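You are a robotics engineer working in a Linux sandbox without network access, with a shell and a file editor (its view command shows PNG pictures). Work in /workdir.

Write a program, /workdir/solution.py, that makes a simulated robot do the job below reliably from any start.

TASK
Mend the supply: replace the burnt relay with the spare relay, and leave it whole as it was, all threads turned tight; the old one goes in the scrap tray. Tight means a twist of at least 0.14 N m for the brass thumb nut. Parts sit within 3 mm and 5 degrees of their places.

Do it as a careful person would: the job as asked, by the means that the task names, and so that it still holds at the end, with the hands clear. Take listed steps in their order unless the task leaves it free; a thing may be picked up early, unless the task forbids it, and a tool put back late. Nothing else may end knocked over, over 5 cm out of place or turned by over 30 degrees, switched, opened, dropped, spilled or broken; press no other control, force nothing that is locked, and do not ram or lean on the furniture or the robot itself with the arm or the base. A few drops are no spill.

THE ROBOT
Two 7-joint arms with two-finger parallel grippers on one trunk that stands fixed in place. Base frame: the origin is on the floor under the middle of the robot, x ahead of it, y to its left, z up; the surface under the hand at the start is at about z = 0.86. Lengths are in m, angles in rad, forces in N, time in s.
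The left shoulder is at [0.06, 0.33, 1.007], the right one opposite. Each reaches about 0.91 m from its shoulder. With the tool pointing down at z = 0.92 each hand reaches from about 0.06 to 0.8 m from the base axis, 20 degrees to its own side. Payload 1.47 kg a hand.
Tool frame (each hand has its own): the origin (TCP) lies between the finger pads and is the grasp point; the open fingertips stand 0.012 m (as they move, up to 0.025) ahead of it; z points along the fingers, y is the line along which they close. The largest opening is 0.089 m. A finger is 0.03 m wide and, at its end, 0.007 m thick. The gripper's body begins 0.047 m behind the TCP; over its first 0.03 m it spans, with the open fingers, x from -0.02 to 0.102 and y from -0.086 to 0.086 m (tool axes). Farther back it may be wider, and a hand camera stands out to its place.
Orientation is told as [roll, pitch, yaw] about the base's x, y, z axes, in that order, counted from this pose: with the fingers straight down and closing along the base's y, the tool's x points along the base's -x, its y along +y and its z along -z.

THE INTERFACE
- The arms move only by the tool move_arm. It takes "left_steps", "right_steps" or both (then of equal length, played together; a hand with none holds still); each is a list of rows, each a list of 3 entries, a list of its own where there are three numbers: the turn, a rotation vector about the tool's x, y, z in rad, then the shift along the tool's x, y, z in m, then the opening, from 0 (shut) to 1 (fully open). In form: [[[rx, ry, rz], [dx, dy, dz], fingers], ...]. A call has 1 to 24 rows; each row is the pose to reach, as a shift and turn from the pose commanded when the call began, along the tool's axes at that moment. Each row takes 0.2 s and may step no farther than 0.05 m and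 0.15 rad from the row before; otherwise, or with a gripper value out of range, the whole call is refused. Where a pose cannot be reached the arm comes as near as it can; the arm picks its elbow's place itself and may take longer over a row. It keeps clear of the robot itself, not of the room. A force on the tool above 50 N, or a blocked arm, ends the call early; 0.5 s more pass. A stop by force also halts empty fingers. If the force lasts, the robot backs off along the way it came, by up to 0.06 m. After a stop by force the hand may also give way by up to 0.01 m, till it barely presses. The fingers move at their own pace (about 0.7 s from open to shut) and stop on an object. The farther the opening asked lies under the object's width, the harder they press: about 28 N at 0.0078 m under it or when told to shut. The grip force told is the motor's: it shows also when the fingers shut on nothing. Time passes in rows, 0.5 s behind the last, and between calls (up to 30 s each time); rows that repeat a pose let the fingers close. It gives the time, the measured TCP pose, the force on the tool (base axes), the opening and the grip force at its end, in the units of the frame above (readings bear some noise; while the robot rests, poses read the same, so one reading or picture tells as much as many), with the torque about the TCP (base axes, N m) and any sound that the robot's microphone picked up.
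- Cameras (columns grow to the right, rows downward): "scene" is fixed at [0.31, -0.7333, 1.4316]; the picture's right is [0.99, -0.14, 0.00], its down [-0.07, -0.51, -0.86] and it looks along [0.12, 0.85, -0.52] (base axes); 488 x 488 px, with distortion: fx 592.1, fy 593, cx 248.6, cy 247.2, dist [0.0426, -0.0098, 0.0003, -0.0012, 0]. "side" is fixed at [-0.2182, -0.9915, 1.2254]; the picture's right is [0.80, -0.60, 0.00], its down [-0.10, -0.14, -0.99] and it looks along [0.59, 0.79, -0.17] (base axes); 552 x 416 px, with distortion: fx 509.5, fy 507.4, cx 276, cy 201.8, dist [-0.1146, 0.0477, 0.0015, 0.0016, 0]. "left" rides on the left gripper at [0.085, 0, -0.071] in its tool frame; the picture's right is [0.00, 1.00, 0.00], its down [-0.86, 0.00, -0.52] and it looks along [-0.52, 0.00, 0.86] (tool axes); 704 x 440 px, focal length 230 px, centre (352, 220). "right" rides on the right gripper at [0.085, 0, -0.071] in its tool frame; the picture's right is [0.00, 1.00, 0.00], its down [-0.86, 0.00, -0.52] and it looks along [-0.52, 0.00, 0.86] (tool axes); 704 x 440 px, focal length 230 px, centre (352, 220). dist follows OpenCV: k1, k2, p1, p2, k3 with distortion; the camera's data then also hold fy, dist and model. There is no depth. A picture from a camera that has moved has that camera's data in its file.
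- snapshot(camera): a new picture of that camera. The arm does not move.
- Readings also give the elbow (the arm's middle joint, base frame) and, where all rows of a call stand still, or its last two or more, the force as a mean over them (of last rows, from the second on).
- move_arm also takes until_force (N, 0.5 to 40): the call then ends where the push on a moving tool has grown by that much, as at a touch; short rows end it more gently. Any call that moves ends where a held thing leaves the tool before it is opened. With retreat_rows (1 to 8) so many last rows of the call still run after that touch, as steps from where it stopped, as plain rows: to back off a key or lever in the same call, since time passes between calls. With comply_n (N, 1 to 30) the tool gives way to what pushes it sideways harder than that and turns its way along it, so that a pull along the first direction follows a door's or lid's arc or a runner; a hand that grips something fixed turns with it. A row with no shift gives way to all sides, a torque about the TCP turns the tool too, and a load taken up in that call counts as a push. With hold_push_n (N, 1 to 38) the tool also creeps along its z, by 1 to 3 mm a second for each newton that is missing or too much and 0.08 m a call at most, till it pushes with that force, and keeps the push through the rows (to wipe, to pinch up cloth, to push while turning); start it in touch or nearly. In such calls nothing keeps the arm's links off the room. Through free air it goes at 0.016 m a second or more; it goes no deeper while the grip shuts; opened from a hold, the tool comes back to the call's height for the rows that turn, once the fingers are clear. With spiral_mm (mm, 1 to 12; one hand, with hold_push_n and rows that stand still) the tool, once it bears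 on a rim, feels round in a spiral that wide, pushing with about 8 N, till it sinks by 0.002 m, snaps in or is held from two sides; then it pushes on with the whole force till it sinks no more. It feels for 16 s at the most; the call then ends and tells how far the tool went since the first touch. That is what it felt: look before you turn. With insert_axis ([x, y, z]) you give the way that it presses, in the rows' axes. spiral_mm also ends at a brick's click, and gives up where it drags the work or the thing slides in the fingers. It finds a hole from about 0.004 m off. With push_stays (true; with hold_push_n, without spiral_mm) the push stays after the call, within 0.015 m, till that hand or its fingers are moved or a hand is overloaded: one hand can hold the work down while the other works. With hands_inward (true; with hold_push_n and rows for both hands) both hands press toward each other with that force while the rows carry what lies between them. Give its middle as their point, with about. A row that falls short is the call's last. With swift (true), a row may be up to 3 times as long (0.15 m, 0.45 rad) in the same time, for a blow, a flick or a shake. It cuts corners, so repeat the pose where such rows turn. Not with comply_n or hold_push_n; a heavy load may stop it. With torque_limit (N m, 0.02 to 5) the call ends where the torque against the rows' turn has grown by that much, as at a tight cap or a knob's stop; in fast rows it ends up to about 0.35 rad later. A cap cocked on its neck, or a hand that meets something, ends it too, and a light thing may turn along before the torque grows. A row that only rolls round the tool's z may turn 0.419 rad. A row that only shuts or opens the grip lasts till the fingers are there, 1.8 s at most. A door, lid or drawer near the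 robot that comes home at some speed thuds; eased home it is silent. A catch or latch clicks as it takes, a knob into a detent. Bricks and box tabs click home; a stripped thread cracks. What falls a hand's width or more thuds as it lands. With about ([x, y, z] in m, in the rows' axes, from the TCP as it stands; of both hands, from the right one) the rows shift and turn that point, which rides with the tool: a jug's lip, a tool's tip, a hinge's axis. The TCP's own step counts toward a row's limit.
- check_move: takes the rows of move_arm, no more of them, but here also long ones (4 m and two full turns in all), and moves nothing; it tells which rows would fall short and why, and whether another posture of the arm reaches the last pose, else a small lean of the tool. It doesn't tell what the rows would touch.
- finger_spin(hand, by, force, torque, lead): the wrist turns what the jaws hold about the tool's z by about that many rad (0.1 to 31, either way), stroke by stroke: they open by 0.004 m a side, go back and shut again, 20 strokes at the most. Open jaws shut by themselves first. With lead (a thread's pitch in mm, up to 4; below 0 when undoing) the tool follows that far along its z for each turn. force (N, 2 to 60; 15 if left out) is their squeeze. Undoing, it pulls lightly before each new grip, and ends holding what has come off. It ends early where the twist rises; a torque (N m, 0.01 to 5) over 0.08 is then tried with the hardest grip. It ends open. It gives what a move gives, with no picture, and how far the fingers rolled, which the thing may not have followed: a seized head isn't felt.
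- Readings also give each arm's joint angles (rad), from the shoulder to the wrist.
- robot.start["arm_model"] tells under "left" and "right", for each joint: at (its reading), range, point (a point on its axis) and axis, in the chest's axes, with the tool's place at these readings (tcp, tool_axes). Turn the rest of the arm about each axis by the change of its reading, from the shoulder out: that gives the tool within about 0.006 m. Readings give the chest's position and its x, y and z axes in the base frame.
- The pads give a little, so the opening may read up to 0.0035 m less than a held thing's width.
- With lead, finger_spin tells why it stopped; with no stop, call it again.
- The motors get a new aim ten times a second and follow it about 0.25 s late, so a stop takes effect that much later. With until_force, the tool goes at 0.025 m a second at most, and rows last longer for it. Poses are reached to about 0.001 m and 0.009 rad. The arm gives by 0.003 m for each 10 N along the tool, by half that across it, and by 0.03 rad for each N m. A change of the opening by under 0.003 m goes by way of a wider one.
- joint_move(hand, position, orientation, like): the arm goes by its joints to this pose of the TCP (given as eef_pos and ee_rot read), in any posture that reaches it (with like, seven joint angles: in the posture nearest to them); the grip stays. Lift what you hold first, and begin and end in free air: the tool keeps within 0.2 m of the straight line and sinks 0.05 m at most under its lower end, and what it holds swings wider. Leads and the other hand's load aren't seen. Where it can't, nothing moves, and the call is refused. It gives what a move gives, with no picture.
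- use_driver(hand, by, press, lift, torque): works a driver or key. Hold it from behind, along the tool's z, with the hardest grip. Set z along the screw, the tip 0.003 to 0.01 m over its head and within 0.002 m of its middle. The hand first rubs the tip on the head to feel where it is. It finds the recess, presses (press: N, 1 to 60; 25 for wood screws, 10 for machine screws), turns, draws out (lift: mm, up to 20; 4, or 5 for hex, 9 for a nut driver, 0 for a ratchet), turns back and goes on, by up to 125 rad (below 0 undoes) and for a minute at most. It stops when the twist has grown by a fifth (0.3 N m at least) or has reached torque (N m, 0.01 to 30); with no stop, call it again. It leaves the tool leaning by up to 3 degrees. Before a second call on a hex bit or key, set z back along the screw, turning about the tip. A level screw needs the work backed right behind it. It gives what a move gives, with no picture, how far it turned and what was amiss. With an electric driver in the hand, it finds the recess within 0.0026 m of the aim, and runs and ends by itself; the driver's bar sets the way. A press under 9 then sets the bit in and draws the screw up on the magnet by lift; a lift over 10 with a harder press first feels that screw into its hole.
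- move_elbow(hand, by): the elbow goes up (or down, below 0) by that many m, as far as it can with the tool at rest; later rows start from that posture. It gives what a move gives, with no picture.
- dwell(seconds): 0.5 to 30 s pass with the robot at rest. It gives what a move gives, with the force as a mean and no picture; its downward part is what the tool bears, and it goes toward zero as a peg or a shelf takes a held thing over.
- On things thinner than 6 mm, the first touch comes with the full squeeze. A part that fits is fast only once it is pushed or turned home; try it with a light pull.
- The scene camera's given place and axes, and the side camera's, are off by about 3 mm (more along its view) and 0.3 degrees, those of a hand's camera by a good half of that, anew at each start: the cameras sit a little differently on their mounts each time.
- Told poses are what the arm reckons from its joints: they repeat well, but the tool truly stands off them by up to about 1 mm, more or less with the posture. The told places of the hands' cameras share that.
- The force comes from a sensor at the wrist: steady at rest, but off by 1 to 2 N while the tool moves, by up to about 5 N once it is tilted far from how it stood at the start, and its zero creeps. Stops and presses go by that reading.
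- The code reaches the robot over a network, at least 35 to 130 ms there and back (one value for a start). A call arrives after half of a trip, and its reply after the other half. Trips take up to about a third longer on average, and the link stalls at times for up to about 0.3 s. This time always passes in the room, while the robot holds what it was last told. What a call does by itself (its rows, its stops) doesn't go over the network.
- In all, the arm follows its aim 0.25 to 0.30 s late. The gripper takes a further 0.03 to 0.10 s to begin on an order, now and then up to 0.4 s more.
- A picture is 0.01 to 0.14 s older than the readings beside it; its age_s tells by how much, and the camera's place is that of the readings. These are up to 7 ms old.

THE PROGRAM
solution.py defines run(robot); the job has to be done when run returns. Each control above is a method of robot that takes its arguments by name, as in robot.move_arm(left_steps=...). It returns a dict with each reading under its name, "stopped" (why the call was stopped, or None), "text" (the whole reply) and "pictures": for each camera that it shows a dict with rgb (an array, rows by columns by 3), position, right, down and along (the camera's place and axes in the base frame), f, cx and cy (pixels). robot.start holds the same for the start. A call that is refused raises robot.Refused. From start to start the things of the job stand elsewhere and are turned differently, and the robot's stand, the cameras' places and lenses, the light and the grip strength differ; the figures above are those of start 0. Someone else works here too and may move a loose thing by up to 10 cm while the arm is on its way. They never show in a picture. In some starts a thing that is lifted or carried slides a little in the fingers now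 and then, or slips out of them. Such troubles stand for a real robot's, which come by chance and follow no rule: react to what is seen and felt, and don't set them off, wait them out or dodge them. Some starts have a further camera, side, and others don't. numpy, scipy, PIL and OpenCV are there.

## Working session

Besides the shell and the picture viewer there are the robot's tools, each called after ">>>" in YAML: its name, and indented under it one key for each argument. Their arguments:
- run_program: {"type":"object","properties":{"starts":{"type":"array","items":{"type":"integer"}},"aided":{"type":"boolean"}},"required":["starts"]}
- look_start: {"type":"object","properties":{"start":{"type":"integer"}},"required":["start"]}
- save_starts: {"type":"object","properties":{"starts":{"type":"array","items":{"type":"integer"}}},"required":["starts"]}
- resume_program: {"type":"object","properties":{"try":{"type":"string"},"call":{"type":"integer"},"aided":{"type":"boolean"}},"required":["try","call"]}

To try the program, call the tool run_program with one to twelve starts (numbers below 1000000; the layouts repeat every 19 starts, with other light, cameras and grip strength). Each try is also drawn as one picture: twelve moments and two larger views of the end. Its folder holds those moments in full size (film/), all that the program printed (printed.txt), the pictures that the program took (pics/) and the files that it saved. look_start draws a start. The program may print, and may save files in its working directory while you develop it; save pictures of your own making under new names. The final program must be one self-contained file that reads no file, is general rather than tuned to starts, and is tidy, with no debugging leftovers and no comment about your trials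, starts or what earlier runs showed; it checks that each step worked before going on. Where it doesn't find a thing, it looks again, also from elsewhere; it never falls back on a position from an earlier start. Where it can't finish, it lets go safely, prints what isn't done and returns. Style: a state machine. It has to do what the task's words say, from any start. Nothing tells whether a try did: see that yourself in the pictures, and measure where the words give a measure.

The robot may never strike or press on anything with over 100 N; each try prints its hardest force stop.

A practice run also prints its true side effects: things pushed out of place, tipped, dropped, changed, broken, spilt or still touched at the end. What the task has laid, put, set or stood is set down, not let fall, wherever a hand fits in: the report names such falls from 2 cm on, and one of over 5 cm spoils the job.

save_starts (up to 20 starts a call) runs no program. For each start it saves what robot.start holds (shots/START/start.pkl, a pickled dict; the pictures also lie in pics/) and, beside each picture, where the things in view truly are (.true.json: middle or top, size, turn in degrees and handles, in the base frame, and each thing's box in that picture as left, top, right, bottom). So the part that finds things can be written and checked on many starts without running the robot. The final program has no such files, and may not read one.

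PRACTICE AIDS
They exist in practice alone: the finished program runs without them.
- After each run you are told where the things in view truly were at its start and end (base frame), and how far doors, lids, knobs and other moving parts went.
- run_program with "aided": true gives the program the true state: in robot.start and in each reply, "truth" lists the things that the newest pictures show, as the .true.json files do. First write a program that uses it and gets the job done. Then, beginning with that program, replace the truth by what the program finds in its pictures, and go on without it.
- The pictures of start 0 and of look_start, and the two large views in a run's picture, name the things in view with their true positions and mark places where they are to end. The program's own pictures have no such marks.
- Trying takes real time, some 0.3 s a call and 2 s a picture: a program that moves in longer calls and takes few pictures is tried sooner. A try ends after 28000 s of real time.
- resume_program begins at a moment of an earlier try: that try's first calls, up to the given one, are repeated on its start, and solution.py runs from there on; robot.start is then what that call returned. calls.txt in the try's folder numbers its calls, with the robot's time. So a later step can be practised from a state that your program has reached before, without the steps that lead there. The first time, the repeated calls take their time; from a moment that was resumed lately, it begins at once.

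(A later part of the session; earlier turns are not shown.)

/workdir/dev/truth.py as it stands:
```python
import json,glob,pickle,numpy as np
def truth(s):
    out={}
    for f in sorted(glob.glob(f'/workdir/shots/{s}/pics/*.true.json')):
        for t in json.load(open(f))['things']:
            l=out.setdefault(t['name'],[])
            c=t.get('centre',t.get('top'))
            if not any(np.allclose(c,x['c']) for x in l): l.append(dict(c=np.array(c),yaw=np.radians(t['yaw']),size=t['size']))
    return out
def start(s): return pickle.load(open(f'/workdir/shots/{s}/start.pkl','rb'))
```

```bash
cd /workdir && cat src/d_find.py dev/wrap.py
```

```text
# -------------------------------------------------------------- finding parts

AREA = ((0.15, -0.75), (0.95, 0.60))    # the part of the room that is searched


def hue(rgb):
    """Red less green and green less blue, each against the brightness."""
    total = rgb.sum(-1) / 3 + 0.08
    return (rgb[..., 0] - rgb[..., 1]) / total, (rgb[..., 1] - rgb[..., 2]) / total


def is_orange(rgb):
    red, yellow = hue(rgb)
    return (red > 0.22) & (yellow > 0.22) & (red < 2.2 * yellow) & (rgb[..., 0] > 0.25)


def is_brass(rgb):
    red, yellow = hue(rgb)
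    return (yellow > 0.25) & (red < 0.9 * yellow) & (red > -0.15)


def is_red(rgb):
    red, yellow = hue(rgb)
    return (red > 0.6) & (yellow < 0.3 * red)


def is_green(rgb):
    red, yellow = hue(rgb)
    return (red < -0.15) & (yellow > 0.05)


def is_case(rgb):
    red, yellow = hue(rgb)
    return (red < -0.12) & (red + yellow < -0.25) | is_green(rgb)


def is_dark(rgb):
    """Darker than what lies round it, and more than a thin line."""
    grey = rgb.mean(-1)
    return ndimage.binary_opening(grey < 0.75 * ndimage.grey_closing(grey, 21), iterations=2)


def is_scorched(rgb):
    red, yellow = hue(rgb)
    return (red > 0.04) & (yellow > -0.03) & (red > 0.4 * yellow) & (rgb[..., 2] < 0.45) & ~is_red(rgb)


def patches(colour, height, least, most, closing=3):
    """A finder of the middles and long directions of a colour's patches, by their area in m^2."""
    def find(view, z):
        grid = Grid(*AREA, 0.002)
        rgb, valid = view.from_above(grid, z + height)
        mask = cv2.morphologyEx((colour(rgb) & valid).astype(np.uint8), cv2.MORPH_CLOSE,
                                np.ones((closing, closing), np.uint8))
        found = []
        for outline in cv2.findContours(mask, cv2.RETR_EXTERNAL, cv2.CHAIN_APPROX_NONE)[0]:
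            area = (cv2.contourArea(outline) + len(outline) / 2) * grid.step ** 2
            if least < area < most:
                box = cv2.boxPoints(cv2.minAreaRect(outline))[:, ::-1] * grid.step + grid.low
                side = max(box[1] - box[0], box[2] - box[1], key=np.linalg.norm)
                found.append((area, *box.mean(0), math.atan2(side[1], side[0])))
        return [patch[1:] for patch in sorted(found, reverse=True)[:8]]
    return find


def slot_patterns(view, z):
    """The places where the picture looks most like the cover's slots."""
    grid = Grid(*AREA, 0.002)
    rgb, valid = view.from_above(grid, z + COVER[2])
    grey = rgb.mean(2)
    closed = cv2.morphologyEx(grey, cv2.MORPH_CLOSE, np.ones((5, 5), np.uint8))
    lines = (np.minimum((closed - grey) / (closed + 0.15), 0.2) * valid).astype(np.float32)
    patch = Grid((-0.11, -0.11), (0.111, 0.111), grid.step).points
    peaks = []
    for yaw in np.arange(0, math.pi, 0.05):
        x = np.abs(patch @ (math.cos(yaw), math.sin(yaw)))
        y = np.abs(patch @ (-math.sin(yaw), math.cos(yaw)))
        field = (x < 0.072) & (y > 0.018) & (y < 0.054)
        slots = (np.clip(1.25 - np.abs(wrap(x, 0.01)) / 0.002, 0, 1)
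                 * (np.abs(x - 0.035) < 0.02) * (np.abs(y - 0.036) < 0.014))
        pattern = (slots - slots[field].mean()) * field
        score = cv2.filter2D(lines, -1, pattern.astype(np.float32))
        cell = np.unravel_index(np.argmax(score), score.shape)
        peaks.append((score[cell], *grid.points[cell], yaw))
    return [peak[1:] for peak in sorted(peaks, reverse=True)[:4]]


def pins_down(views, relay):
    """A relay's pose, turned end for end if need be: its top is plain, the other end rough."""
    face = Grid((-0.007, -0.010), (0.0071, 0.0101), 0.001).points.reshape(-1, 2)
    smooth = np.column_stack([np.ones(len(face)), face, face ** 2, face.prod(1)])

    def objection(where):
        total = float(SPARE_SHAPE.bottom(where) < BENCH - 0.003)
        top = carry(where, np.column_stack([face, np.full(len(face), RELAY[2])]))
        for view in views:
            pixels, sight = view.project(top), view.camera[:3, 3] - top.mean(0)
            facing = sight @ where[:3, 2] / np.linalg.norm(sight)
            if facing > 0.2 and view.sees(pixels).all() and not view.hides(top).any():
                colours = sample(view.rgb, pixels)
                rest = colours - smooth @ np.linalg.lstsq(smooth, colours, rcond=None)[0]
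                total += facing * (rest.std() / (colours.mean() + 0.1) - 0.05)
        return total

    return min(relay, relay @ pose((0, 0, PINS + RELAY[2]), (math.pi, 0, 0)), key=objection)


class Kind:
    """How a kind of part is found: by rough hints, and then by its edges."""

    def __init__(self, shape, hints, slack, swing, support, lies=()):
        self.shape, self.hints, self.slack, self.swing = shape, hints, slack, swing
        self.support, self.lies = support, [shape.lie(*lie) for lie in lies]

    def near(self, view, where, radius, swing, play=ON_A_LEVEL):
        """The part close to where it is thought to be, or None."""
        fit = self.shape.fit([view], self.shape.search([view], where, radius, swing), play)
        enough = fit.seen > 0.15 * len(self.shape.edges.point)
        return fit if enough and fit.support > self.support else None

    def anywhere(self, view, z):
        """All that looks like the part standing at this height."""
        fits = (self.near(view, level(x, y, z, yaw), self.slack, self.swing)
                for x, y, yaw in self.hints(view, z))
        return [fit for fit in fits if fit]

    def agreed(self, views, z):
        """The places at which at least two of the pictures show the part, best first."""
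        found = [(fit, k) for k, view in enumerate(views) for fit in self.anywhere(view, z)]
        found.sort(key=lambda entry: entry[0].doubt / entry[0].support ** 3)
        places = []
        for fit, _ in found:
            witnesses = {k for other, k in found if apart(other.pose, fit.pose) < 0.018}
            if len(witnesses) > 1 and all(apart(fit.pose, place) > 0.02 for place in places):
                places.append(fit.pose)
        return places

    def spots(self, views):
        """The points in space at which the hints in several pictures meet, surest first."""
        rays, z = [], BENCH + 0.02
        for view in views:
            eye = view.camera[:3, 3]
            ways = [(x, y, z + self.shape.centre[2]) - eye for x, y, _ in self.hints(view, z)]
            rays += [(eye, np.eye(3) - np.outer(way, way) / (way @ way)) for way in ways]

        def crossing(bundle):
            firmness = sum(across for _, across in bundle)
            if np.linalg.eigvalsh(firmness)[0] < 0.015:
                return np.zeros(3)
            return np.linalg.solve(firmness, sum(across @ eye for eye, across in bundle))

        def passing(point):
            return [ray for ray in rays if np.linalg.norm(ray[1] @ (point - ray[0])) < self.slack * 0.7]

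        spots = []
        bundles = [passing(crossing(pair)) for pair in combinations(rays, 2)]
        for bundle in sorted(bundles, key=len, reverse=True):
            spot = crossing(bundle) if len(bundle) > 1 else np.zeros(3)
            if -0.005 < spot[2] - BENCH < 0.105 and all(math.dist(spot, other) > 0.02 for other in spots):
                spots.append(spot)
        return spots

    def lying_at(self, views, spot):
        """The best fit to pictures from several sides, whichever way up the part lies, or None."""
        def evidence(fit):
            return (fit.support - 0.4) * fit.seen

        shape = self.shape
        closer = [other for other in self.spots(views) if math.dist(other, spot) < 0.03]
        spot = min(closer, key=lambda other: math.dist(other, spot), default=spot)
        starts = [shape.search(views, shifted(lie, *(spot - carry(lie, shape.centre) + z * UP)),
                               0.7 * self.slack, math.pi)
                  for lie in self.lies for z in (-0.005, 0.0, 0.005)]
        fits = [shape.fit(views, start, ANY_WAY) for start in starts]
        best = max((shape.fit(views, fit.pose, ANY_WAY) for fit in sorted(fits, key=evidence)[-4:]),
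                   key=evidence)
        return best if best.support > self.support and best.seen > 0.4 * len(shape.edges.point) else None


# The ways in which a part may lie: by how many quarter turns it is tipped, and its spin before that.
RELAY_LIES = [(0, 0)] + [(tip / 3, spin * math.pi / 4) for tip in (1, 2, 3) for spin in range(4)]
NUT_LIES = [(tip / 2, 0) for tip in range(5)]
COVER_LIES = [(0, 0)] + [(0.25, spin * math.pi / 4) for spin in range(4)]

THE_COVER = Kind(COVER_SHAPE, slot_patterns, 0.006, 0.04, 0.6)
THE_HANDLE = Kind(HANDLE_SHAPE, patches(is_dark, 0.013, 5e-4, 4e-3), 0.01, 0.3, 0.6, COVER_LIES)
THE_CASE = Kind(CASE_SHAPE, patches(is_case, 0.055, 0.008, 0.05, 7), 0.03, 0.3, 0.6)
THE_TRAY = Kind(TRAY_SHAPE, patches(is_red, 0.025, 0.005, 0.03), 0.02, 0.25, 0.5)
THE_SPARE = Kind(SPARE_SHAPE, patches(is_orange, 0.024, 2e-4, 3e-3), 0.012, math.pi / 2, 0.6, RELAY_LIES)
THE_BURNT = Kind(BURNT_SHAPE, patches(is_scorched, 0.024, 2e-4, 3e-3), 0.012, math.pi / 2, 0.6, RELAY_LIES)
A_NUT = Kind(NUT_SHAPE, patches(is_brass, 0.0075, 5e-5, 1.2e-3), 0.01, 0.0, 0.55, NUT_LIES)

# How a part may have shifted between the pads.
IN_THE_FINGERS = {
    THE_COVER: ANY_WAY,
    THE_SPARE: (0.002, 0.002, 0.003, 0.03, 0.03, 0.005),
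    THE_BURNT: (0.002, 0.002, 0.003, 0.03, 0.03, 0.005),
    A_NUT: (0.002, 0.002, 0.0007, 0.005, 0.005, 1e-6),
}


class BenchMap:
    """Where the bench is bare, from all the pictures that it has been given."""

    def __init__(self):
        self.grid = Grid(*AREA, 0.004)
        self.votes = np.zeros(self.grid.shape)

    def add(self, view, supply, leftmost):
        """Count the smooth stretch of bench colour that lies round the supply."""
        rgb, valid = view.from_above(self.grid, BENCH)
        rgb = cv2.GaussianBlur(rgb, (0, 0), 0.7)
        red, yellow = hue(rgb)
        brightness = np.log(rgb.mean(2) + 0.05)
        slope = sum(np.hypot(*np.gradient(layer)) for layer in (brightness, yellow))
        plain = (valid & (np.abs(red) < 0.13) & (np.abs(yellow) < 0.2) & (slope < 0.05)
                 & (rgb.mean(2) > 0.35) & (self.grid.points[..., 1] < leftmost))
        labels, _ = ndimage.label(ndimage.binary_opening(plain, iterations=2))
        beside = gap_to(supply, CASE, self.grid.points)
        counts = np.bincount(labels[(beside > 0.02) & (beside < 0.1)], minlength=labels.max() + 1)
        bench = (counts > 150) & (np.bincount(labels.ravel()) > 600)
        bench[0] = False
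        self.votes += bench[labels]

    def strike(self, place):
        """Give up a place that turned out not to be bare."""
        self.votes[gap_to(place, (0.03, 0.03), self.grid.points) == 0] = -np.inf

    def room(self):
        """For each cell, how far it is to the nearest one that is not known to be bare."""
        cells = ndimage.distance_transform_edt(np.pad(self.votes >= 2, 1))[1:-1, 1:-1]
        return cells * self.grid.step


def gap_to(where, size, points):
    """The level distance of points from a part's footprint."""
    yaw = yaw_of(where)
    axes = np.array([(math.cos(yaw), -math.sin(yaw)), (math.sin(yaw), math.cos(yaw))])
    local = (np.asarray(points)[..., :2] - where[:2, 3]) @ axes
    return np.linalg.norm(np.maximum(np.abs(local) - np.array(size[:2]) / 2, 0), axis=-1)



# ===== development wrapper (not part of the final program) =====
import sys as _sys, json as _json, traceback as _tb, time as _time, pickle as _pickle
_LOG = None
def _log(*a):
    print(*a, file=_LOG, flush=True)
def _sh(T): return f"[{T[0,3]:.4f} {T[1,3]:.4f} {T[2,3]:.4f} yaw {math.degrees(yaw_of(T)):.2f} tilt {math.degrees(tilt_of(T)):.2f}]"
class _Proxy:
    def __init__(s, robot):
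        s.r = robot; s.start = robot.start; s.Refused = robot.Refused; s.truth = {}; s.n = 0; s.pics = 0; s.clock = 0; s.job = None; s.part = None; s.after = None
        s.note(robot.start)
    def note(s, r):
        seen = {}
        for t in r.get('truth') or []:
            seen.setdefault(t['name'], []).append(t)
        for name, ts in seen.items():
            if name in ('scrap', 'supply leaflet', 'black tool tray'): continue
            now = [(t['centre'], t['yaw'], t['tilt']) for t in ts]
            s.truth[name] = now
    def __getattr__(s, name):
        f = getattr(s.r, name)
        def call(**k):
            try: r = f(**k)
            except s.Refused as e:
                _log('   REFUSED', name, e); raise
            s.n += 1; s.clock = r.get('clock', s.clock); s.note(r)
            h = k.get('hand') or ('left' if 'left_steps' in k or k.get('camera') == 'left' else 'right')
            opt = {a: b for a, b in k.items() if a not in ('left_steps', 'right_steps', 'hand', 'like', 'position', 'orientation')}
            if name == 'move_arm':
                last = k[h + '_steps'][-1]; opt['n'] = len(k[h + '_steps']); opt['rz'] = round(last[0][2], 3); opt['d'] = [round(1000 * x, 1) for x in last[1]]; opt['o'] = round(last[2] * 88.8, 1)
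            if name == 'snapshot':
                s.pics += 1
                _log(f"  {s.n} t={s.clock} SNAP#{s.pics} {k['camera']} truth", {a[:11]: b for a, b in s.truth.items() if any(t['name'] == a for t in r.get('truth') or [])})
            elif name != 'dwell':
                _log(f"  {s.n} t={r['clock']} {name[:5]} {h[0]} {opt} p={r[h+'_eef_pos']} r={r[h+'_ee_rot']} F={r[h+'_ft_force']} M={r[h+'_moment']} w={r[h+'_gripper_width']} g={r[h+'_gripper_force']}" + (f" el={r['left_elbow'][1]}" if h == 'left' else ''))
            for ln in ([] if name == 'snapshot' else r['text'].split('\n')):
                if ln.strip() and not any(ln.startswith(x) for x in ('clock', 'left_', 'right_', 'chest', 'left joints', 'right joints', 'stops so far')): _log('      >', ln[:260])
            return s.after(name, k, r) if s.after else r
        return call
def _trace(cls, name, fmt):
    f = getattr(cls, name)
    def g(*a, **k):
        r = f(*a, **k); _log('    ' + fmt(r, *a, **k)); return r
    setattr(cls, name, g)
_KN = {id(v): k for k, v in list(globals().items()) if isinstance(v, Kind)}
_run = run
_RESUME = None
class _Pk(_pickle.Pickler):
    def persistent_id(s, o):
        if isinstance(o, Kind): return 'g:' + _KN[id(o)]
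        if isinstance(o, _Proxy): return 'robot'
        if isinstance(o, View): return 'none'
        if isinstance(o, type) and globals().get(o.__name__) is o and o.__module__ == Job.__module__: return 'g:' + o.__name__
        if isinstance(o, Status): return 's:' + o.name
def _load(blob, proxy):
    import io, base64, zlib
    class U(_pickle.Unpickler):
        def persistent_load(s, i): return proxy if i == 'robot' else None if i == 'none' else Status[i[2:]] if i[0] == 's' else globals()[i[2:]]
    return U(io.BytesIO(zlib.decompress(base64.b64decode(blob)))).load()
def _dump(job, proxy):
    import io, base64, zlib
    f = io.BytesIO(); d = dict(job.__dict__)
    for a in job.arms:
        for k in ('pictures', 'arm_model', 'truth'): a.readings.pop(k, None)
    _Pk(f).dump((d, None, proxy.n, proxy.truth))
    open(f'state_{proxy.n}.txt', 'wb').write(base64.b64encode(zlib.compress(f.getvalue())))
class _Stop(BaseException): pass
_HOOKS = []
def run(robot):
    global _LOG, print
    _LOG = open('log.txt', 'w'); proxy = _Proxy(robot); meta = open('views.jsonl', 'w')
    _print = print
    def print(*a, file=None, **k):
        _print(*a, file=_LOG, flush=True)
        if file is None: _print(f"t={proxy.clock}", *a)
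    _near = Kind.near; depth = [0]
    def near(self, view, where, *a, **k):
        fit = _near(self, view, where, *a, **k)
        if not depth[0]: _log('    near', _KN[id(self)], 'from', _sh(where), '->', f"{_sh(fit.pose)} s={fit.support:.2f} n={fit.seen:.0f} d={1000*fit.doubt:.2f}" if fit else 'NONE')
        return fit
    Kind.near = near
    _any = Kind.anywhere
    def anywhere(self, view, *a):
        depth[0] += 1
        try: return _any(self, view, *a)
        finally: depth[0] -= 1
    Kind.anywhere = anywhere
    _look = Arm.look
    def look(self):
        v = _look(self)
        meta.write(_json.dumps(dict(pic=proxy.pics, call=proxy.n, hand=self.name, width=self.width, tool=self.tool.tolist(), mount=None if self.mount is None else self.mount.tolist(), load=self.load and self.load.name, grasp=None if self.grasp is None else self.grasp.tolist(), truth=proxy.truth, state=proxy.state, part=proxy.part and proxy.part.name, supply=None if proxy.job.supply is None else proxy.job.supply.tolist())) + '\n'); meta.flush()
        return v
    Arm.look = look
    _trace(Workbench, 'search', lambda r, s, name, *a, **k: f"search {name} -> {_sh(r)}")
    _trace(Workbench, 'locate', lambda r, s, part, *a, **k: f"locate {part.name} -> {_sh(r)} centre {np.round(carry(r, part.kind.shape.centre), 4)} axis {np.round(r[:3, 2], 2)}")
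    _trace(Workbench, 'examine', lambda r, s, part, spot: f"examine {part.name} {np.round(spot, 3)} -> " + ('NONE' if r is None else _sh(r)))
    _trace(Kind, 'lying_at', lambda r, s, *a: 'lying_at ' + ('NONE' if r is None else f's={r.support:.2f} n={r.seen:.0f}'))
    _trace(Workbench, 'free_place', lambda r, s, part, *a: f"free_place {part.name} -> {_sh(r)}")
    _trace(Workbench, 'choose_grasp', lambda r, s, part, *a: f"grasp {part.name} {r[0].name} {_sh(r[1])} clear {1000 * s.clearance(part, part.pose @ r[1], part.width(r[1])):.1f}")
    _trace(Workbench, 'look_at_load', lambda r, s, arm, *a: f"load in tool {_sh(inverse(arm.grasp))}")
    _trace(Workbench, 'calibrate', lambda r, s, arm: f"mount {arm.name} {np.round(arm.mount[:3,3]*1000,2)} {np.round(turn_of(arm.mount)*1000,1)}")
    for hook in _HOOKS: hook(proxy)
    for st in State:
        if hasattr(Job, st.name.lower()):
            def mk(f, st):
                def g(self, part):
                    proxy.state = st.name; proxy.job = self; proxy.part = part; _log(f"=== {st.name} {part and part.name} t={proxy.clock} call {proxy.n}"); _dump(self, proxy); return f(self, part)
                return g
            setattr(Job, st.name.lower(), mk(getattr(Job, st.name.lower()), st))
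    if hasattr(Job, 'height_over_seat'): _trace(Job, 'height_over_seat', lambda r, s, part, *a: f"height {part.name} {1000 * r:.2f}")
    try:
        if _RESUME:
            d, name, proxy.n, proxy.truth = _load(_RESUME, proxy); job = Job.__new__(Job); job.__dict__.update(d); proxy.clock = robot.start.get('clock', 0)
            job.run()
        else: _run(proxy)
    except _Stop: pass
    except Exception:
        _log(_tb.format_exc()); _print(_tb.format_exc()[-150:])
    _log('END', proxy.clock, proxy.truth)
    if proxy.job is not None: cv2.imwrite('map.png', (np.clip(proxy.job.map.votes, 0, 5) * 50).astype(np.uint8)[::-1, ::-1])
```

```bash
cd /workdir && ls runs | tail -8; cat dev/lg.sh; grep -n "===" runs/023_start14/log.txt | head -40; cat dev/ed.py; cat dev/t_plan.py
```

```text
020_start9
021_start12
021_start5
022_start12
023_start11
023_start12
023_start14
023_start5
#!/bin/bash
# lg.sh run from to
sed -n "$2,$3p" /workdir/runs/$1/log.txt | sed -e 's/stopped in row \([0-9]*\) ([a-z]* hand): the force on the tool changed.*/touch row \1/' -e "s/'bench suppl': [^)]*)[^)]*)\], //" -e "s/ M=\[[-0-9.]*, [-0-9.]*, / Mz=[/" -e "s/'//g" -e 's/ el=.*//' | cut -c1-${4:-230}
1:=== SURVEY None t=0 call 0
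22:=== UNDO_NUT nut t=28.4 call 18
65:=== PARK_NUT nut t=103.7 call 60
77:=== UNDO_NUT nut t=117.7 call 69
125:=== PARK_NUT nut t=202.4 call 116
137:=== LIFT_COVER cover t=215.5 call 125
151:=== PARK_COVER cover t=228.9 call 137
167:=== FIND_SOCKET None t=245.4 call 149
173:=== PULL_RELAY burnt relay t=251.8 call 154
205:=== SCRAP_RELAY burnt relay t=302.7 call 186
218:=== PLUG_SPARE spare relay t=319.2 call 198
270:=== RECOVER spare relay t=378.8 call 242
286:=== PLUG_SPARE spare relay t=395.4 call 259
330:=== FIT_COVER cover t=470.0 call 295
371:=== START_NUT nut t=510.0 call 332
407:=== TIGHTEN_NUT nut t=551.9 call 361
492:=== START_NUT nut t=695.1 call 458
524:=== TIGHTEN_NUT nut t=731.4 call 485
607:=== INSPECT None t=875.5 call 580
def sub(f,a,b,n=1):
    s=open(f).read(); assert s.count(a)>=1,(f,a); open(f,'w').write(s.replace(a,b) if n==0 else s.replace(a,b,n))
def between(f,a,b,new):
    s=open(f).read(); i=s.index(a); j=s.index(b,i) if b else len(s); open(f,'w').write(s[:i]+new+s[j:])
A,B,C,D,E,F,G,H=['/workdir/src/'+n+'.py' for n in 'a_base b_view c_shape d_find e_arm f_parts g_bench h_job'.split()]
import glob,sys,time,traceback
for _f in sorted(glob.glob('/workdir/src/*.py')): exec(compile(open(_f).read(),_f,'exec'))
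sys.path.insert(0,'/workdir/dev')
from truth import *
def sh(T): return f"({T[0,3]:.3f},{T[1,3]:.3f},{math.degrees(yaw_of(T)):.0f})"
class R: pass
for s in map(int,sys.argv[1:]):
    r=R(); r.start=start(s); j=Job(r); t0=time.time()
    try:
        j.find_supply(j.first_views)
        for p in (j.tray,j.spare): j.find_standing(p,j.first_views)
        for v in j.first_views: j.add_to_map(v)
        t1=time.time()
        arm,g=j.choose_grasp(j.cover,[j.cover.pose]); j.cover_place=j.free_place(j.cover,arm,g,arm)
        o=f"{s} sup {sh(j.supply)} cover {arm.name[0]} {sh(j.cover_place)}"
        for n in j.nuts:
            a=j.nearest_arm(n.pose[:2,3]); n.status=Status.HELD; st=a.strain(a.with_twist(n.pose[:3,3],0)); n.pose=a.with_twist(n.pose[:3,3],2.6)@DOWN; n.pose=j.free_place(n,a,n.grasps()[0],a); n.status=Status.LOOSE; o+=f" nut {a.name[0]}{st:.1f} {sh(n.pose)}"
        def tip(p):
            global o
            keep=p.pose
            for q in (1,2):
                p.pose=level(*keep[:2,3],BENCH,1.0)@p.kind.shape.lie(q,0); a,g=j.choose_grasp(p,[keep]); na=j.nearest_arm(j.seat_of(p)[:2,3])
                P=j.free_place(p,a,g,na); na=next((x for x in j.arms if j.can_turn(p,x,P)),na); pin,tu=p.lying(P).tipping(na.azimuth(pose(p.lying(P).centre)))
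                o+=f" [{a.name[0]}{na.name[0]} {'ok' if j.can_turn(p,na,P) else 'NO'} {na.stretch(P@pin):.2f}]"
            p.pose=keep
        for n in j.nuts: tip(n)
        j.cover.status=Status.LOOSE; j.cover.pose=j.cover_place
        if abs(wrap(yaw_of(j.supply)-truth(s)['supply cover'][0]['yaw']))>1: j.supply=j.supply@HALF_TURN
        j.place_supply(j.supply)
        G=j.places_in_tray(j.burnt); a,g=j.choose_grasp(j.burnt,G); ok=j.onward(j.burnt,a,g,G)[1]; o+=f" | burnt {a.name[0]} {math.degrees(yaw_of(g)):.0f}/{tilt_of(g):.2f} {ok:.1f} cl {j.clearance(j.burnt,j.burnt.pose@g,j.burnt.width(g)):.3f}"
        j.burnt.status=Status.HELD
        if ok==math.inf: o+=' via '+sh(j.free_place(j.burnt,a,g,j.nearest_arm(G[0][:2,3])))
        seat=j.seat_of(j.spare); G=[seat,seat@HALF_TURN]; a,g=j.choose_grasp(j.spare,G); ok=j.onward(j.spare,a,g,G)[1]; o+=f" | spare {a.name[0]} {math.degrees(yaw_of(g)):.0f}/{tilt_of(g):.2f} {ok:.1f} cl {j.clearance(j.spare,j.spare.pose@g,j.spare.width(g)):.3f}"
        if ok==math.inf: o+=' via '+sh(j.free_place(j.spare,a,g,j.nearest_arm(G[0][:2,3])))
        tip(j.spare)
        print(o,f"{t1-t0:.0f}s {time.time()-t1:.0f}s",flush=True)
    except Exception as e: print(s,'EXC',repr(e),traceback.format_exc()[-400:])
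```

```bash
cd /workdir && dev/lg.sh 023_start14 218 330 260
```

```text
=== PLUG_SPARE spare relay t=319.2 call 198
    grasp spare relay right [0.0000 0.0000 0.0470 yaw 180.00 tilt 0.00] clear 26.7
  199 t=320.5 joint l {} p=[0.4324, 0.2691, 1.0803] r=[0.005, -0.004, -0.77] F=[0.1, -0.4, 0.3] Mz=[-0.01] w=0.0421 g=0.0
  200 t=321.6 joint l {} p=[0.4164, 0.3046, 1.1758] r=[-0.002, -0.004, -0.745] F=[0.1, -0.4, 0.2] Mz=[-0.01] w=0.0421 g=0.0
  201 t=322.9 joint l {} p=[0.3999, 0.3404, 1.2708] r=[0.0, 0.0, -0.712] F=[0.2, -0.5, 0.4] Mz=[-0.01] w=0.0421 g=0.0
  202 t=323.9 move_ r {n: 1, rz: 0.0, d: [0.0, 0.0, 0.0], o: np.float64(42.0)} p=[0.4004, -0.3397, 1.2699] r=[0.004, 0.0, 0.712] F=[0.5, -0.1, -0.3] Mz=[0.01] w=0.0425 g=0.1
  203 t=326.1 joint r {} p=[0.4312, -0.2659, 1.1744] r=[0.004, -0.003, 2.119] F=[0.3, -0.6, 0.2] Mz=[0.01] w=0.0425 g=0.1
  204 t=328.2 joint r {} p=[0.4616, -0.1932, 1.0801] r=[-0.002, -0.004, -2.794] F=[-0.1, -0.2, 0.1] Mz=[0.01] w=0.0425 g=0.1
  205 t=330.4 joint r {} p=[0.4912, -0.1186, 0.9854] r=[-0.003, -0.004, -1.458] F=[0.3, -0.6, 0.0] Mz=[0.01] w=0.0425 g=0.1
  207 t=331.5 SNAP#21 right truth {spare relay: [([0.492, -0.117, 0.881], 98.0, 0)], brass thumb: [([0.375, -0.062, 0.866], 100.0, 0), ([0.357, 0.018, 0.866], -134.0, 0)], burnt relay: [([0.449, 0.234, 0.885], -45.0, 0)], scrap tray: [([0.449, 0.23, 0.875], -9
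    near THE_SPARE from [0.4915 -0.1195 0.8600 yaw 96.43 tilt 0.00] -> [0.4918 -0.1155 0.8600 yaw 98.38 tilt 0.00] s=0.99 n=56 d=0.21
  208 t=333.4 move_ r {until_force: 6.0, n: 6, rz: -0.034, d: [3.4, 1.1, 28.5], o: np.float64(42.0)} p=[0.4924, -0.1162, 0.9565] r=[0.002, 0.008, -1.43] F=[0.1, -0.1, 0.2] Mz=[0.01] w=0.0425 g=0.0
  210 t=334.5 SNAP#22 right truth {spare relay: [([0.492, -0.117, 0.881], 98.0, 0)], brass thumb: [([0.375, -0.062, 0.866], 100.0, 0), ([0.357, 0.018, 0.866], -134.0, 0)], burnt relay: [([0.449, 0.234, 0.885], -45.0, 0)], scrap tray: [([0.449, 0.23, 0.875], -9
    near THE_SPARE from [0.4918 -0.1155 0.8600 yaw 98.38 tilt 0.00] -> [0.4919 -0.1152 0.8600 yaw 99.41 tilt 0.00] s=0.97 n=51 d=0.22
  211 t=337.0 move_ r {until_force: 6.0, n: 9, rz: -0.023, d: [0.7, -0.4, 44.8], o: np.float64(42.0)} p=[0.4918, -0.1145, 0.9119] r=[0.002, -0.003, -1.401] F=[0.1, -0.6, 0.0] Mz=[0.01] w=0.0425 g=0.1
  212 t=337.8 move_ r {n: 1, rz: 0.006, d: [-0.7, -0.1, 0.9], o: np.float64(42.0)} p=[0.4913, -0.1155, 0.9108] r=[0.002, -0.004, -1.403] F=[0.1, 0.1, 0.3] Mz=[0.01] w=0.0425 g=0.0
  213 t=338.6 move_ r {n: 1, rz: 0.004, d: [0.2, 0.6, 1.8], o: np.float64(42.0)} p=[0.4929, -0.1152, 0.9087] r=[-0.007, 0.001, -1.412] F=[0.0, -0.5, 0.1] Mz=[0.01] w=0.0425 g=0.1
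  214 t=339.4 move_ r {n: 1, rz: -0.005, d: [0.2, -1.0, 1.7], o: np.float64(42.0)} p=[0.4914, -0.1157, 0.9079] r=[0.007, 0.003, -1.403] F=[0.1, -0.3, 0.4] Mz=[0.01] w=0.0425 g=0.0
  215 t=340.4 move_ r {n: 1, rz: 0.0, d: [0.0, 0.0, 0.0], o: 0.0} p=[0.4915, -0.1155, 0.9072] r=[0.007, 0.003, -1.403] F=[0.0, -0.4, 1.2] Mz=[0.02] w=0.0281 g=28.4
  216 t=341.9 move_ r {n: 4, rz: 0.0, d: [0.3, 0.7, -93.0], o: 0.0} p=[0.4916, -0.1158, 1.0008] r=[0.007, 0.003, -1.403] F=[0.1, -0.4, -0.4] Mz=[0.01] w=0.0281 g=27.7
  217 t=343.7 joint r {} p=[0.5009, -0.0419, 1.0056] r=[-0.002, -0.005, -1.292] F=[0.4, 0.0, -0.6] Mz=[0.01] w=0.0281 g=28.0
  218 t=344.8 joint r {} p=[0.5098, 0.0328, 1.0104] r=[0.0, -0.002, -1.188] F=[-0.2, 0.0, 0.2] Mz=[0.01] w=0.0281 g=27.8
  220 t=345.9 SNAP#23 right truth {spare relay: [([0.511, 0.031, 0.984], 111.0, 0)], brass thumb: [([0.375, -0.062, 0.866], 100.0, 0), ([0.357, 0.018, 0.866], -134.0, 0)], burnt relay: [([0.449, 0.234, 0.885], -45.0, 0)], scrap tray: [([0.449, 0.23, 0.875], -9
    near THE_CASE from [0.5092 0.0333 0.8592 yaw -68.49 tilt 0.12] -> [0.5076 0.0350 0.8597 yaw -69.43 tilt 0.07] s=0.98 n=134 d=0.08
    near THE_SPARE from [0.5098 0.0323 0.9631 yaw 111.61 tilt 0.49] -> [0.5102 0.0308 0.9618 yaw 111.61 tilt 1.47] s=0.97 n=22 d=0.30
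    load in tool [-0.0014 -0.0001 0.0485 yaw -179.79 tilt 1.38]
  221 t=347.9 move_ r {n: 2, rz: 0.018, d: [-32.1, -2.3, 15.4], o: 0.0} p=[0.5191, 0.0028, 0.9948] r=[0.012, 0.021, -1.208] F=[0.2, -0.1, -0.5] Mz=[0.01] w=0.0281 g=27.9
  222 t=350.9 move_ r {until_force: 6.0, n: 12, rz: 0.0, d: [-2.5, -0.8, 56.6], o: 0.0} p=[0.5199, 0.0021, 0.9378] r=[0.019, 0.016, -1.208] F=[0.2, -0.2, -0.2] Mz=[0.01] w=0.0281 g=28.2
  223 t=351.7 move_ r {n: 1, rz: 0.0, d: [-0.4, -0.6, 1.6], o: 0.0} p=[0.5195, 0.001, 0.9364] r=[0.019, 0.016, -1.208] F=[0.7, -0.5, -0.4] Mz=[0.01] w=0.0281 g=27.8
  224 t=352.5 move_ r {n: 1, rz: 0.0, d: [0.5, 0.1, 2.2], o: 0.0} p=[0.5198, 0.002, 0.9343] r=[0.012, 0.022, -1.208] F=[0.1, 0.0, -0.1] Mz=[0.01] w=0.0281 g=28.4
  225 t=353.3 move_ r {n: 1, rz: 0.0, d: [-0.3, -0.5, 2.1], o: 0.0} p=[0.5191, 0.0008, 0.9318] r=[0.019, 0.016, -1.208] F=[0.7, -0.1, -0.2] Mz=[0.01] w=0.0281 g=28.1
  226 t=354.1 move_ r {n: 1, rz: 0.0, d: [0.6, 0.6, -0.4], o: 0.0} p=[0.5195, 0.0018, 0.933] r=[0.012, 0.021, -1.208] F=[0.1, -0.4, -0.3] Mz=[0.01] w=0.0281 g=28.2
  227 t=355.7 move_ r {until_force: 3.0, n: 10, rz: 0.0, d: [-0.3, -0.2, 14.0], o: 0.0} p=[0.5192, 0.0025, 0.9273] r=[0.012, 0.021, -1.208] F=[0.1, 0.1, 0.3] Mz=[0.01] w=0.0281 g=27.7
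      > touch row 6
  228 t=358.7 move_ r {hold_push_n: 28.0, comply_n: 2.0, n: 12, rz: 0.0, d: [0.0, 0.0, 0.0], o: 0.0} p=[0.5201, 0.0037, 0.9271] r=[0.009, 0.009, -1.213] F=[-1.4, -1.4, 28.1] Mz=[0.01] w=0.0281 g=27.6
  229 t=359.5 move_ r {comply_n: 2.0, n: 1, rz: -0.0, d: [0.1, 0.1, -8.5], o: 0.0} p=[0.52, 0.0035, 0.9272] r=[0.009, 0.012, -1.211] F=[3.1, 2.9, 13.7] Mz=[0.03] w=0.0281 g=27.9
  230 t=360.3 move_ r {comply_n: 2.0, n: 1, rz: -0.0, d: [0.1, 0.0, -4.2], o: 0.0} p=[0.5191, 0.0009, 0.9253] r=[-0.001, 0.009, -1.215] F=[3.2, 0.6, 6.5] Mz=[0.02] w=0.0281 g=27.5
  231 t=361.1 move_ r {comply_n: 2.0, n: 1, rz: -0.0, d: [0.0, -0.0, -2.0], o: 0.0} p=[0.5191, 0.0009, 0.9254] r=[-0.001, 0.009, -1.215] F=[4.3, 2.3, 2.8] Mz=[0.0] w=0.0281 g=27.9
  232 t=361.9 move_ r {comply_n: 2.0, n: 1, rz: -0.0, d: [0.0, -0.0, -0.9], o: 0.0} p=[0.5191, 0.0008, 0.9254] r=[-0.001, 0.011, -1.213] F=[4.7, 2.8, 1.1] Mz=[0.0] w=0.0281 g=27.8
  233 t=364.5 move_ r {comply_n: 2.0, n: 10, rz: -0.0, d: [0.2, -0.0, -20.0], o: 0.0} p=[0.5126, -0.0021, 0.9435] r=[-0.026, 0.009, -1.213] F=[0.2, -0.3, -0.7] Mz=[0.0] w=0.0281 g=28.0
    free_place spare relay -> [0.3580 -0.1580 0.8600 yaw 164.99 tilt 0.00]
  234 t=366.0 move_ r {n: 2, rz: 0.0, d: [0.5, -1.5, -58.0], o: 0.0} p=[0.5121, -0.002, 1.001] r=[-0.03, 0.007, -1.213] F=[0.7, -0.1, -0.5] Mz=[0.01] w=0.0281 g=27.5
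  235 t=367.6 joint r {} p=[0.4348, -0.0809, 1.0011] r=[-0.002, -0.002, -0.724] F=[0.4, 0.0, -0.3] Mz=[0.01] w=0.0281 g=27.9
  236 t=369.2 joint r {} p=[0.3568, -0.1584, 1.0018] r=[0.016, 0.021, -0.257] F=[0.2, -0.2, -0.3] Mz=[0.01] w=0.0281 g=27.5
  237 t=373.4 move_ r {until_force: 5.0, n: 18, rz: 0.001, d: [-2.3, -1.3, 85.3], o: 0.0} p=[0.3579, -0.1581, 0.9162] r=[0.014, 0.012, -0.256] F=[0.2, -0.6, 0.0] Mz=[0.01] w=0.0281 g=28.1
  238 t=375.6 move_ r {until_force: 3.0, n: 14, rz: -0.0, d: [-0.2, -0.3, 20.0], o: 0.0} p=[0.3581, -0.1584, 0.9073] r=[0.014, 0.012, -0.256] F=[0.5, -0.1, 0.4] Mz=[0.01] w=0.0281 g=27.4
      > touch row 8
  239 t=376.6 move_ r {n: 1, rz: 0.0, d: [0.0, 0.0, 0.0], o: 42.1} p=[0.3581, -0.1584, 0.9073] r=[0.014, 0.012, -0.256] F=[0.6, -0.1, 0.1] Mz=[0.01] w=0.0421 g=0.1
  240 t=377.8 move_ r {n: 3, rz: -0.0, d: [0.9, 1.1, -77.7], o: 42.1} p=[0.3579, -0.1584, 0.9848] r=[0.014, 0.012, -0.256] F=[0.5, -0.9, -0.2] Mz=[0.01] w=0.0421 g=0.1
  242 t=378.8 SNAP#24 right truth {spare relay: [([0.36, -0.158, 0.881], 165.0, 0)], brass thumb: [([0.375, -0.062, 0.866], 100.0, 0), ([0.357, 0.018, 0.866], -134.0, 0)], burnt relay: [([0.449, 0.234, 0.885], -45.0, 0)], scrap tray: [([0.449, 0.23, 0.875], -9
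    near THE_SPARE from [0.3591 -0.1581 0.8600 yaw 164.99 tilt 0.00] -> [0.3588 -0.1576 0.8600 yaw 162.84 tilt 0.00] s=0.96 n=56 d=0.23
PLUG_SPARE: the spare relay did not go into its socket.
=== RECOVER spare relay t=378.8 call 242
  243 t=378.8 SNAP#25 scene truth {spare relay: [([0.36, -0.158, 0.881], 165.0, 0)], brass thumb: [([0.375, -0.062, 0.866], 100.0, 0), ([0.357, 0.018, 0.866], -134.0, 0)], burnt relay: [([0.449, 0.234, 0.885], -45.0, 0)], scrap tray: [([0.449, 0.23, 0.875], -9
  244 t=380.2 joint r {} p=[0.359, -0.1573, 1.0998] r=[-0.003, -0.002, -0.019] F=[0.1, -0.6, -0.2] Mz=[0.01] w=0.0421 g=0.1
  246 t=381.2 SNAP#26 right truth {spare relay: [([0.36, -0.158, 0.881], 165.0, 0)], brass thumb: [([0.375, -0.062, 0.866], 100.0, 0), ([0.357, 0.018, 0.866], -134.0, 0)], burnt relay: [([0.449, 0.234, 0.885], -45.0, 0)], scrap tray: [([0.449, 0.23, 0.875], -9
  247 t=382.4 move_ r {n: 1, rz: 0.0, d: [0.0, 0.0, 0.0], o: 35.0} p=[0.3591, -0.1573, 1.0998] r=[-0.003, 0.0, -0.019] F=[-0.2, -0.3, 0.0] Mz=[0.01] w=0.0347 g=0.0
  248 t=383.5 joint r {} p=[0.3428, -0.15, 1.0048] r=[0.0, -0.002, -0.323] F=[0.2, -0.3, 0.3] Mz=[0.02] w=0.0347 g=0.0
  250 t=384.6 SNAP#27 right truth {spare relay: [([0.36, -0.158, 0.881], 165.0, 0)], brass thumb: [([0.375, -0.062, 0.866], 100.0, 0), ([0.357, 0.018, 0.866], -134.0, 0)], burnt relay: [([0.449, 0.234, 0.885], -45.0, 0)], scrap tray: [([0.449, 0.23, 0.875], -9
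  251 t=387.1 joint r {} p=[0.3668, -0.1373, 1.005] r=[0.0, 0.0, -1.82] F=[0.1, -0.2, 0.2] Mz=[0.0] w=0.0347 g=0.0
  253 t=388.2 SNAP#28 right truth {spare relay: [([0.36, -0.158, 0.881], 165.0, 0)], brass thumb: [([0.375, -0.062, 0.866], 100.0, 0), ([0.357, 0.018, 0.866], -134.0, 0)], burnt relay: [([0.449, 0.234, 0.885], -45.0, 0)], scrap tray: [([0.449, 0.23, 0.875], -9
  254 t=390.8 joint r {} p=[0.3814, -0.1619, 1.0052] r=[0.002, 0.0, 2.859] F=[0.3, -0.5, 0.0] Mz=[0.01] w=0.0347 g=0.0
  256 t=391.8 SNAP#29 right truth {spare relay: [([0.36, -0.158, 0.881], 165.0, 0)], brass thumb: [([0.375, -0.062, 0.866], 100.0, 0), ([0.357, 0.018, 0.866], -134.0, 0)], burnt relay: [([0.449, 0.234, 0.885], -45.0, 0)], scrap tray: [([0.449, 0.23, 0.875], -9
  257 t=394.3 joint r {} p=[0.3576, -0.176, 1.0048] r=[0.002, 0.002, 1.36] F=[0.3, 0.1, -0.1] Mz=[0.01] w=0.0347 g=0.1
  259 t=395.4 SNAP#30 right truth {spare relay: [([0.36, -0.158, 0.881], 165.0, 0)], brass thumb: [([0.375, -0.062, 0.866], 100.0, 0), ([0.357, 0.018, 0.866], -134.0, 0)], burnt relay: [([0.449, 0.234, 0.885], -45.0, 0)], scrap tray: [([0.449, 0.23, 0.875], -9
    lying_at s=0.98 n=224
    examine spare relay [ 0.362 -0.157  0.872] -> [0.3591 -0.1574 0.8600 yaw -14.71 tilt 0.00]
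    locate spare relay -> [0.3591 -0.1574 0.8600 yaw -14.71 tilt 0.00] centre [ 0.3591 -0.1574  0.884 ] axis [-0. -0.  1.]
=== PLUG_SPARE spare relay t=395.4 call 259
    grasp spare relay right [0.0000 0.0000 0.0470 yaw -0.00 tilt 0.00] clear 83.5
  260 t=426.4 move_ r {n: 1, rz: 0.0, d: [0.0, 0.0, 0.0], o: np.float64(42.0)} p=[0.3577, -0.176, 1.0048] r=[0.002, 0.002, 1.362] F=[0.4, -0.1, 0.3] Mz=[0.01] w=0.0421 g=0.0
  261 t=432.3 joint r {} p=[0.3594, -0.1574, 0.9851] r=[-0.002, 0.002, -0.255] F=[0.2, -0.2, 0.0] Mz=[0.01] w=0.0421 g=0.0
  263 t=433.4 SNAP#31 right truth {spare relay: [([0.36, -0.158, 0.881], 165.0, 0)], brass thumb: [([0.375, -0.062, 0.866], 100.0, 0), ([0.357, 0.018, 0.866], -134.0, 0)], burnt relay: [([0.449, 0.234, 0.885], -45.0, 0)], scrap tray: [([0.449, 0.23, 0.875], -9
    near THE_SPARE from [0.3591 -0.1574 0.8600 yaw -14.71 tilt 0.00] -> [0.3588 -0.1579 0.8600 yaw -16.32 tilt 0.00] s=0.97 n=56 d=0.22
  264 t=435.3 move_ r {until_force: 6.0, n: 6, rz: 0.028, d: [0.5, -0.6, 28.2], o: np.float64(42.0)} p=[0.358, -0.1577, 0.9572] r=[-0.002, 0.002, -0.283] F=[0.0, -0.5, 0.3] Mz=[0.01] w=0.0421 g=0.1
  266 t=436.4 SNAP#32 right truth {spare relay: [([0.36, -0.158, 0.881], 165.0, 0)], brass thumb: [([0.375, -0.062, 0.866], 100.0, 0), ([0.357, 0.018, 0.866], -134.0, 0)], burnt relay: [([0.449, 0.234, 0.885], -45.0, 0)], scrap tray: [([0.449, 0.23, 0.875], -9
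    near THE_SPARE from [0.3588 -0.1579 0.8600 yaw -16.32 tilt 0.00] -> [0.3590 -0.1571 0.8600 yaw -12.36 tilt 0.00] s=0.78 n=56 d=0.22
  267 t=439.0 move_ r {until_force: 6.0, n: 9, rz: -0.067, d: [-0.6, 0.8, 44.8], o: np.float64(42.0)} p=[0.3594, -0.1564, 0.9119] r=[0.0, -0.002, -0.218] F=[0.1, -0.2, -0.1] Mz=[0.02] w=0.0421 g=0.1
  268 t=439.8 move_ r {n: 1, rz: -0.002, d: [0.3, -0.8, 0.9], o: np.float64(42.0)} p=[0.3592, -0.1578, 0.9112] r=[0.002, -0.003, -0.218] F=[0.3, -0.3, -0.1] Mz=[0.02] w=0.0421 g=0.0
  269 t=440.6 move_ r {n: 1, rz: -0.002, d: [0.4, 0.6, 2.2], o: np.float64(42.0)} p=[0.358, -0.1571, 0.9088] r=[0.0, -0.003, -0.209] F=[0.3, -0.3, 0.1] Mz=[0.02] w=0.0421 g=0.1
  270 t=441.4 move_ r {n: 1, rz: 0.007, d: [-0.9, 0.2, 1.8], o: np.float64(42.0)} p=[0.3601, -0.1569, 0.908] r=[0.003, 0.005, -0.218] F=[0.4, -0.4, 0.1] Mz=[0.01] w=0.0421 g=0.1
  271 t=442.2 move_ r {n: 1, rz: -0.002, d: [1.1, -0.5, 1.0], o: np.float64(42.0)} p=[0.3581, -0.1574, 0.9058] r=[0.0, -0.003, -0.218] F=[-0.1, -0.1, 0.5] Mz=[0.01] w=0.0421 g=0.0
  272 t=443.0 move_ r {n: 1, rz: -0.002, d: [-0.8, 0.5, -1.2], o: np.float64(42.0)} p=[0.3595, -0.1569, 0.9069] r=[0.002, -0.003, -0.218] F=[0.1, -0.3, 0.0] Mz=[0.01] w=0.0421 g=0.0
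  273 t=443.9 move_ r {n: 1, rz: 0.0, d: [0.0, 0.0, 0.0], o: 0.0} p=[0.3597, -0.1566, 0.9081] r=[0.002, -0.003, -0.218] F=[0.4, -0.3, 0.6] Mz=[0.01] w=0.0281 g=27.9
  274 t=445.4 move_ r {n: 4, rz: -0.0, d: [-0.3, 0.2, -93.0], o: 0.0} p=[0.3599, -0.1571, 1.0006] r=[-0.005, 0.003, -0.216] F=[0.0, -0.5, -0.5] Mz=[0.0] w=0.0281 g=27.9
  275 t=447.1 joint r {} p=[0.4341, -0.0608, 1.0053] r=[-0.003, 0.001, -0.696] F=[0.4, -0.5, 0.0] Mz=[0.01] w=0.0281 g=28.1
  276 t=449.0 joint r {} p=[0.5076, 0.0352, 1.01] r=[0.0, -0.003, -1.211] F=[-0.1, -0.5, -0.2] Mz=[0.01] w=0.0281 g=27.8
  278 t=450.0 SNAP#33 right truth {spare relay: [([0.508, 0.035, 0.98], 111.0, 4)], brass thumb: [([0.375, -0.062, 0.866], 100.0, 0), ([0.357, 0.018, 0.866], -134.0, 0)], burnt relay: [([0.449, 0.234, 0.885], -45.0, 0)], scrap tray: [([0.449, 0.23, 0.875], -90
    near THE_CASE from [0.5076 0.0350 0.8597 yaw -69.43 tilt 0.07] -> [0.5077 0.0346 0.8596 yaw -69.49 tilt 0.10] s=0.98 n=131 d=0.08
    near THE_SPARE from [0.5068 0.0356 0.9619 yaw -69.26 tilt 0.11] -> [0.5077 0.0369 0.9610 yaw -69.25 tilt 0.28] s=0.70 n=23 d=0.24
    load in tool [0.0017 0.0006 0.0490 yaw -0.13 tilt 0.45]
  279 t=451.4 move_ r {n: 2, rz: 0.004, d: [-37.9, -0.9, 15.1], o: 0.0} p=[0.5201, -0.0008, 0.9946] r=[0.0, -0.006, -1.218] F=[0.2, -0.1, -0.2] Mz=[0.0] w=0.0281 g=28.4
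  280 t=454.4 move_ r {until_force: 6.0, n: 12, rz: -0.003, d: [0.6, 0.2, 55.9], o: 0.0} p=[0.5203, -0.0003, 0.9392] r=[0.0, -0.004, -1.218] F=[0.1, -0.2, 0.0] Mz=[0.01] w=0.0281 g=28.4
  281 t=455.3 move_ r {n: 1, rz: -0.003, d: [-0.1, -0.2, 2.5], o: 0.0} p=[0.5201, -0.0006, 0.9364] r=[0.005, -0.01, -1.215] F=[0.7, -0.6, -0.1] Mz=[0.02] w=0.0281 g=27.4
  282 t=456.1 move_ r {n: 1, rz: 0.0, d: [0.1, 0.1, 1.7], o: 0.0} p=[0.5201, -0.0007, 0.9343] r=[0.005, -0.011, -1.21] F=[0.1, -0.4, -0.3] Mz=[0.01] w=0.0281 g=27.8
  283 t=456.9 move_ r {n: 1, rz: 0.005, d: [0.2, 0.1, 1.6], o: 0.0} p=[0.5202, -0.0005, 0.933] r=[-0.002, -0.004, -1.218] F=[0.0, -0.3, 0.3] Mz=[0.01] w=0.0281 g=27.3
  284 t=458.4 move_ r {until_force: 3.0, n: 10, rz: 0.0, d: [0.1, 0.0, 14.0], o: 0.0} p=[0.5204, 0.001, 0.9303] r=[-0.002, -0.002, -1.218] F=[0.0, 0.5, 0.5] Mz=[0.01] w=0.0281 g=28.0
      > touch row 5
  285 t=461.4 move_ r {hold_push_n: 28.0, comply_n: 2.0, n: 12, rz: 0.0, d: [0.0, 0.0, 0.0], o: 0.0} p=[0.5209, 0.0004, 0.9244] r=[0.002, 0.009, -1.217] F=[0.8, -0.3, 26.2] Mz=[0.02] w=0.0281 g=27.9
      > heard: snap
  286 t=462.2 move_ r {comply_n: 2.0, n: 1, rz: -0.0, d: [0.1, 0.0, -7.8], o: 0.0} p=[0.5209, 0.0003, 0.9244] r=[0.002, 0.009, -1.217] F=[4.8, 3.8, 14.3] Mz=[0.02] w=0.0281 g=27.8
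  287 t=463.0 move_ r {comply_n: 2.0, n: 1, rz: -0.0, d: [0.0, 0.0, -4.2], o: 0.0} p=[0.5209, 0.0003, 0.9244] r=[0.0, 0.009, -1.217] F=[6.3, 4.7, 6.8] Mz=[0.01] w=0.0281 g=28.1
  288 t=463.8 move_ r {comply_n: 2.0, n: 1, rz: 0.0, d: [0.0, -0.0, -1.9], o: 0.0} p=[0.5209, 0.0002, 0.9245] r=[0.0, 0.009, -1.218] F=[7.7, 6.1, 3.1] Mz=[0.01] w=0.0281 g=27.7
  289 t=464.6 move_ r {comply_n: 2.0, n: 1, rz: 0.0, d: [0.0, 0.0, -0.8], o: 0.0} p=[0.5209, 0.0002, 0.9245] r=[0.0, 0.009, -1.217] F=[7.6, 6.0, 3.1] Mz=[0.01] w=0.0281 g=28.0
  290 t=465.4 move_ r {comply_n: 2.0, n: 1, rz: 0.0, d: [0.0, 0.0, -0.8], o: 0.0} p=[0.5208, 0.0002, 0.9245] r=[0.0, 0.009, -1.218] F=[8.4, 6.8, 1.7] Mz=[0.0] w=0.0281 g=27.8
  291 t=466.8 move_ r {n: 1, rz: 0.0, d: [0.0, 0.0, 0.0], o: 42.1} p=[0.5208, 0.0002, 0.9245] r=[0.0, 0.009, -1.217] F=[0.1, -0.1, -0.1] Mz=[0.02] w=0.0421 g=0.1
  292 t=468.0 move_ r {n: 3, rz: 0.0, d: [0.5, 0.0, -60.5], o: 42.1} p=[0.5177, -0.0026, 0.981] r=[-0.025, -0.004, -1.216] F=[0.0, -1.0, -0.1] Mz=[0.01] w=0.0421 g=0.0
  293 t=468.9 joint r {} p=[0.5078, 0.0348, 1.0094] r=[0.002, 0.0, -1.215] F=[0.3, -0.1, 0.2] Mz=[0.01] w=0.0421 g=0.1
  295 t=470.0 SNAP#34 right truth {spare relay: [([0.521, 0.0, 0.895], 110.0, 2)], brass thumb: [([0.375, -0.062, 0.866], 100.0, 0), ([0.357, 0.018, 0.866], -134.0, 0)], burnt relay: [([0.449, 0.234, 0.885], -45.0, 0)], scrap tray: [([0.449, 0.23, 0.875], -90.
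    near THE_CASE from [0.5077 0.0346 0.8596 yaw -69.49 tilt 0.10] -> [0.5077 0.0348 0.8596 yaw -69.51 tilt 0.13] s=0.96 n=142 d=0.08
    near THE_SPARE from [0.5203 0.0011 0.8737 yaw -69.51 tilt 0.00] -> [0.5205 0.0008 0.8724 yaw -69.77 tilt 0.00] s=1.00 n=56 d=0.27
    height spare relay -1.33
=== FIT_COVER cover t=470.0 call 295
```

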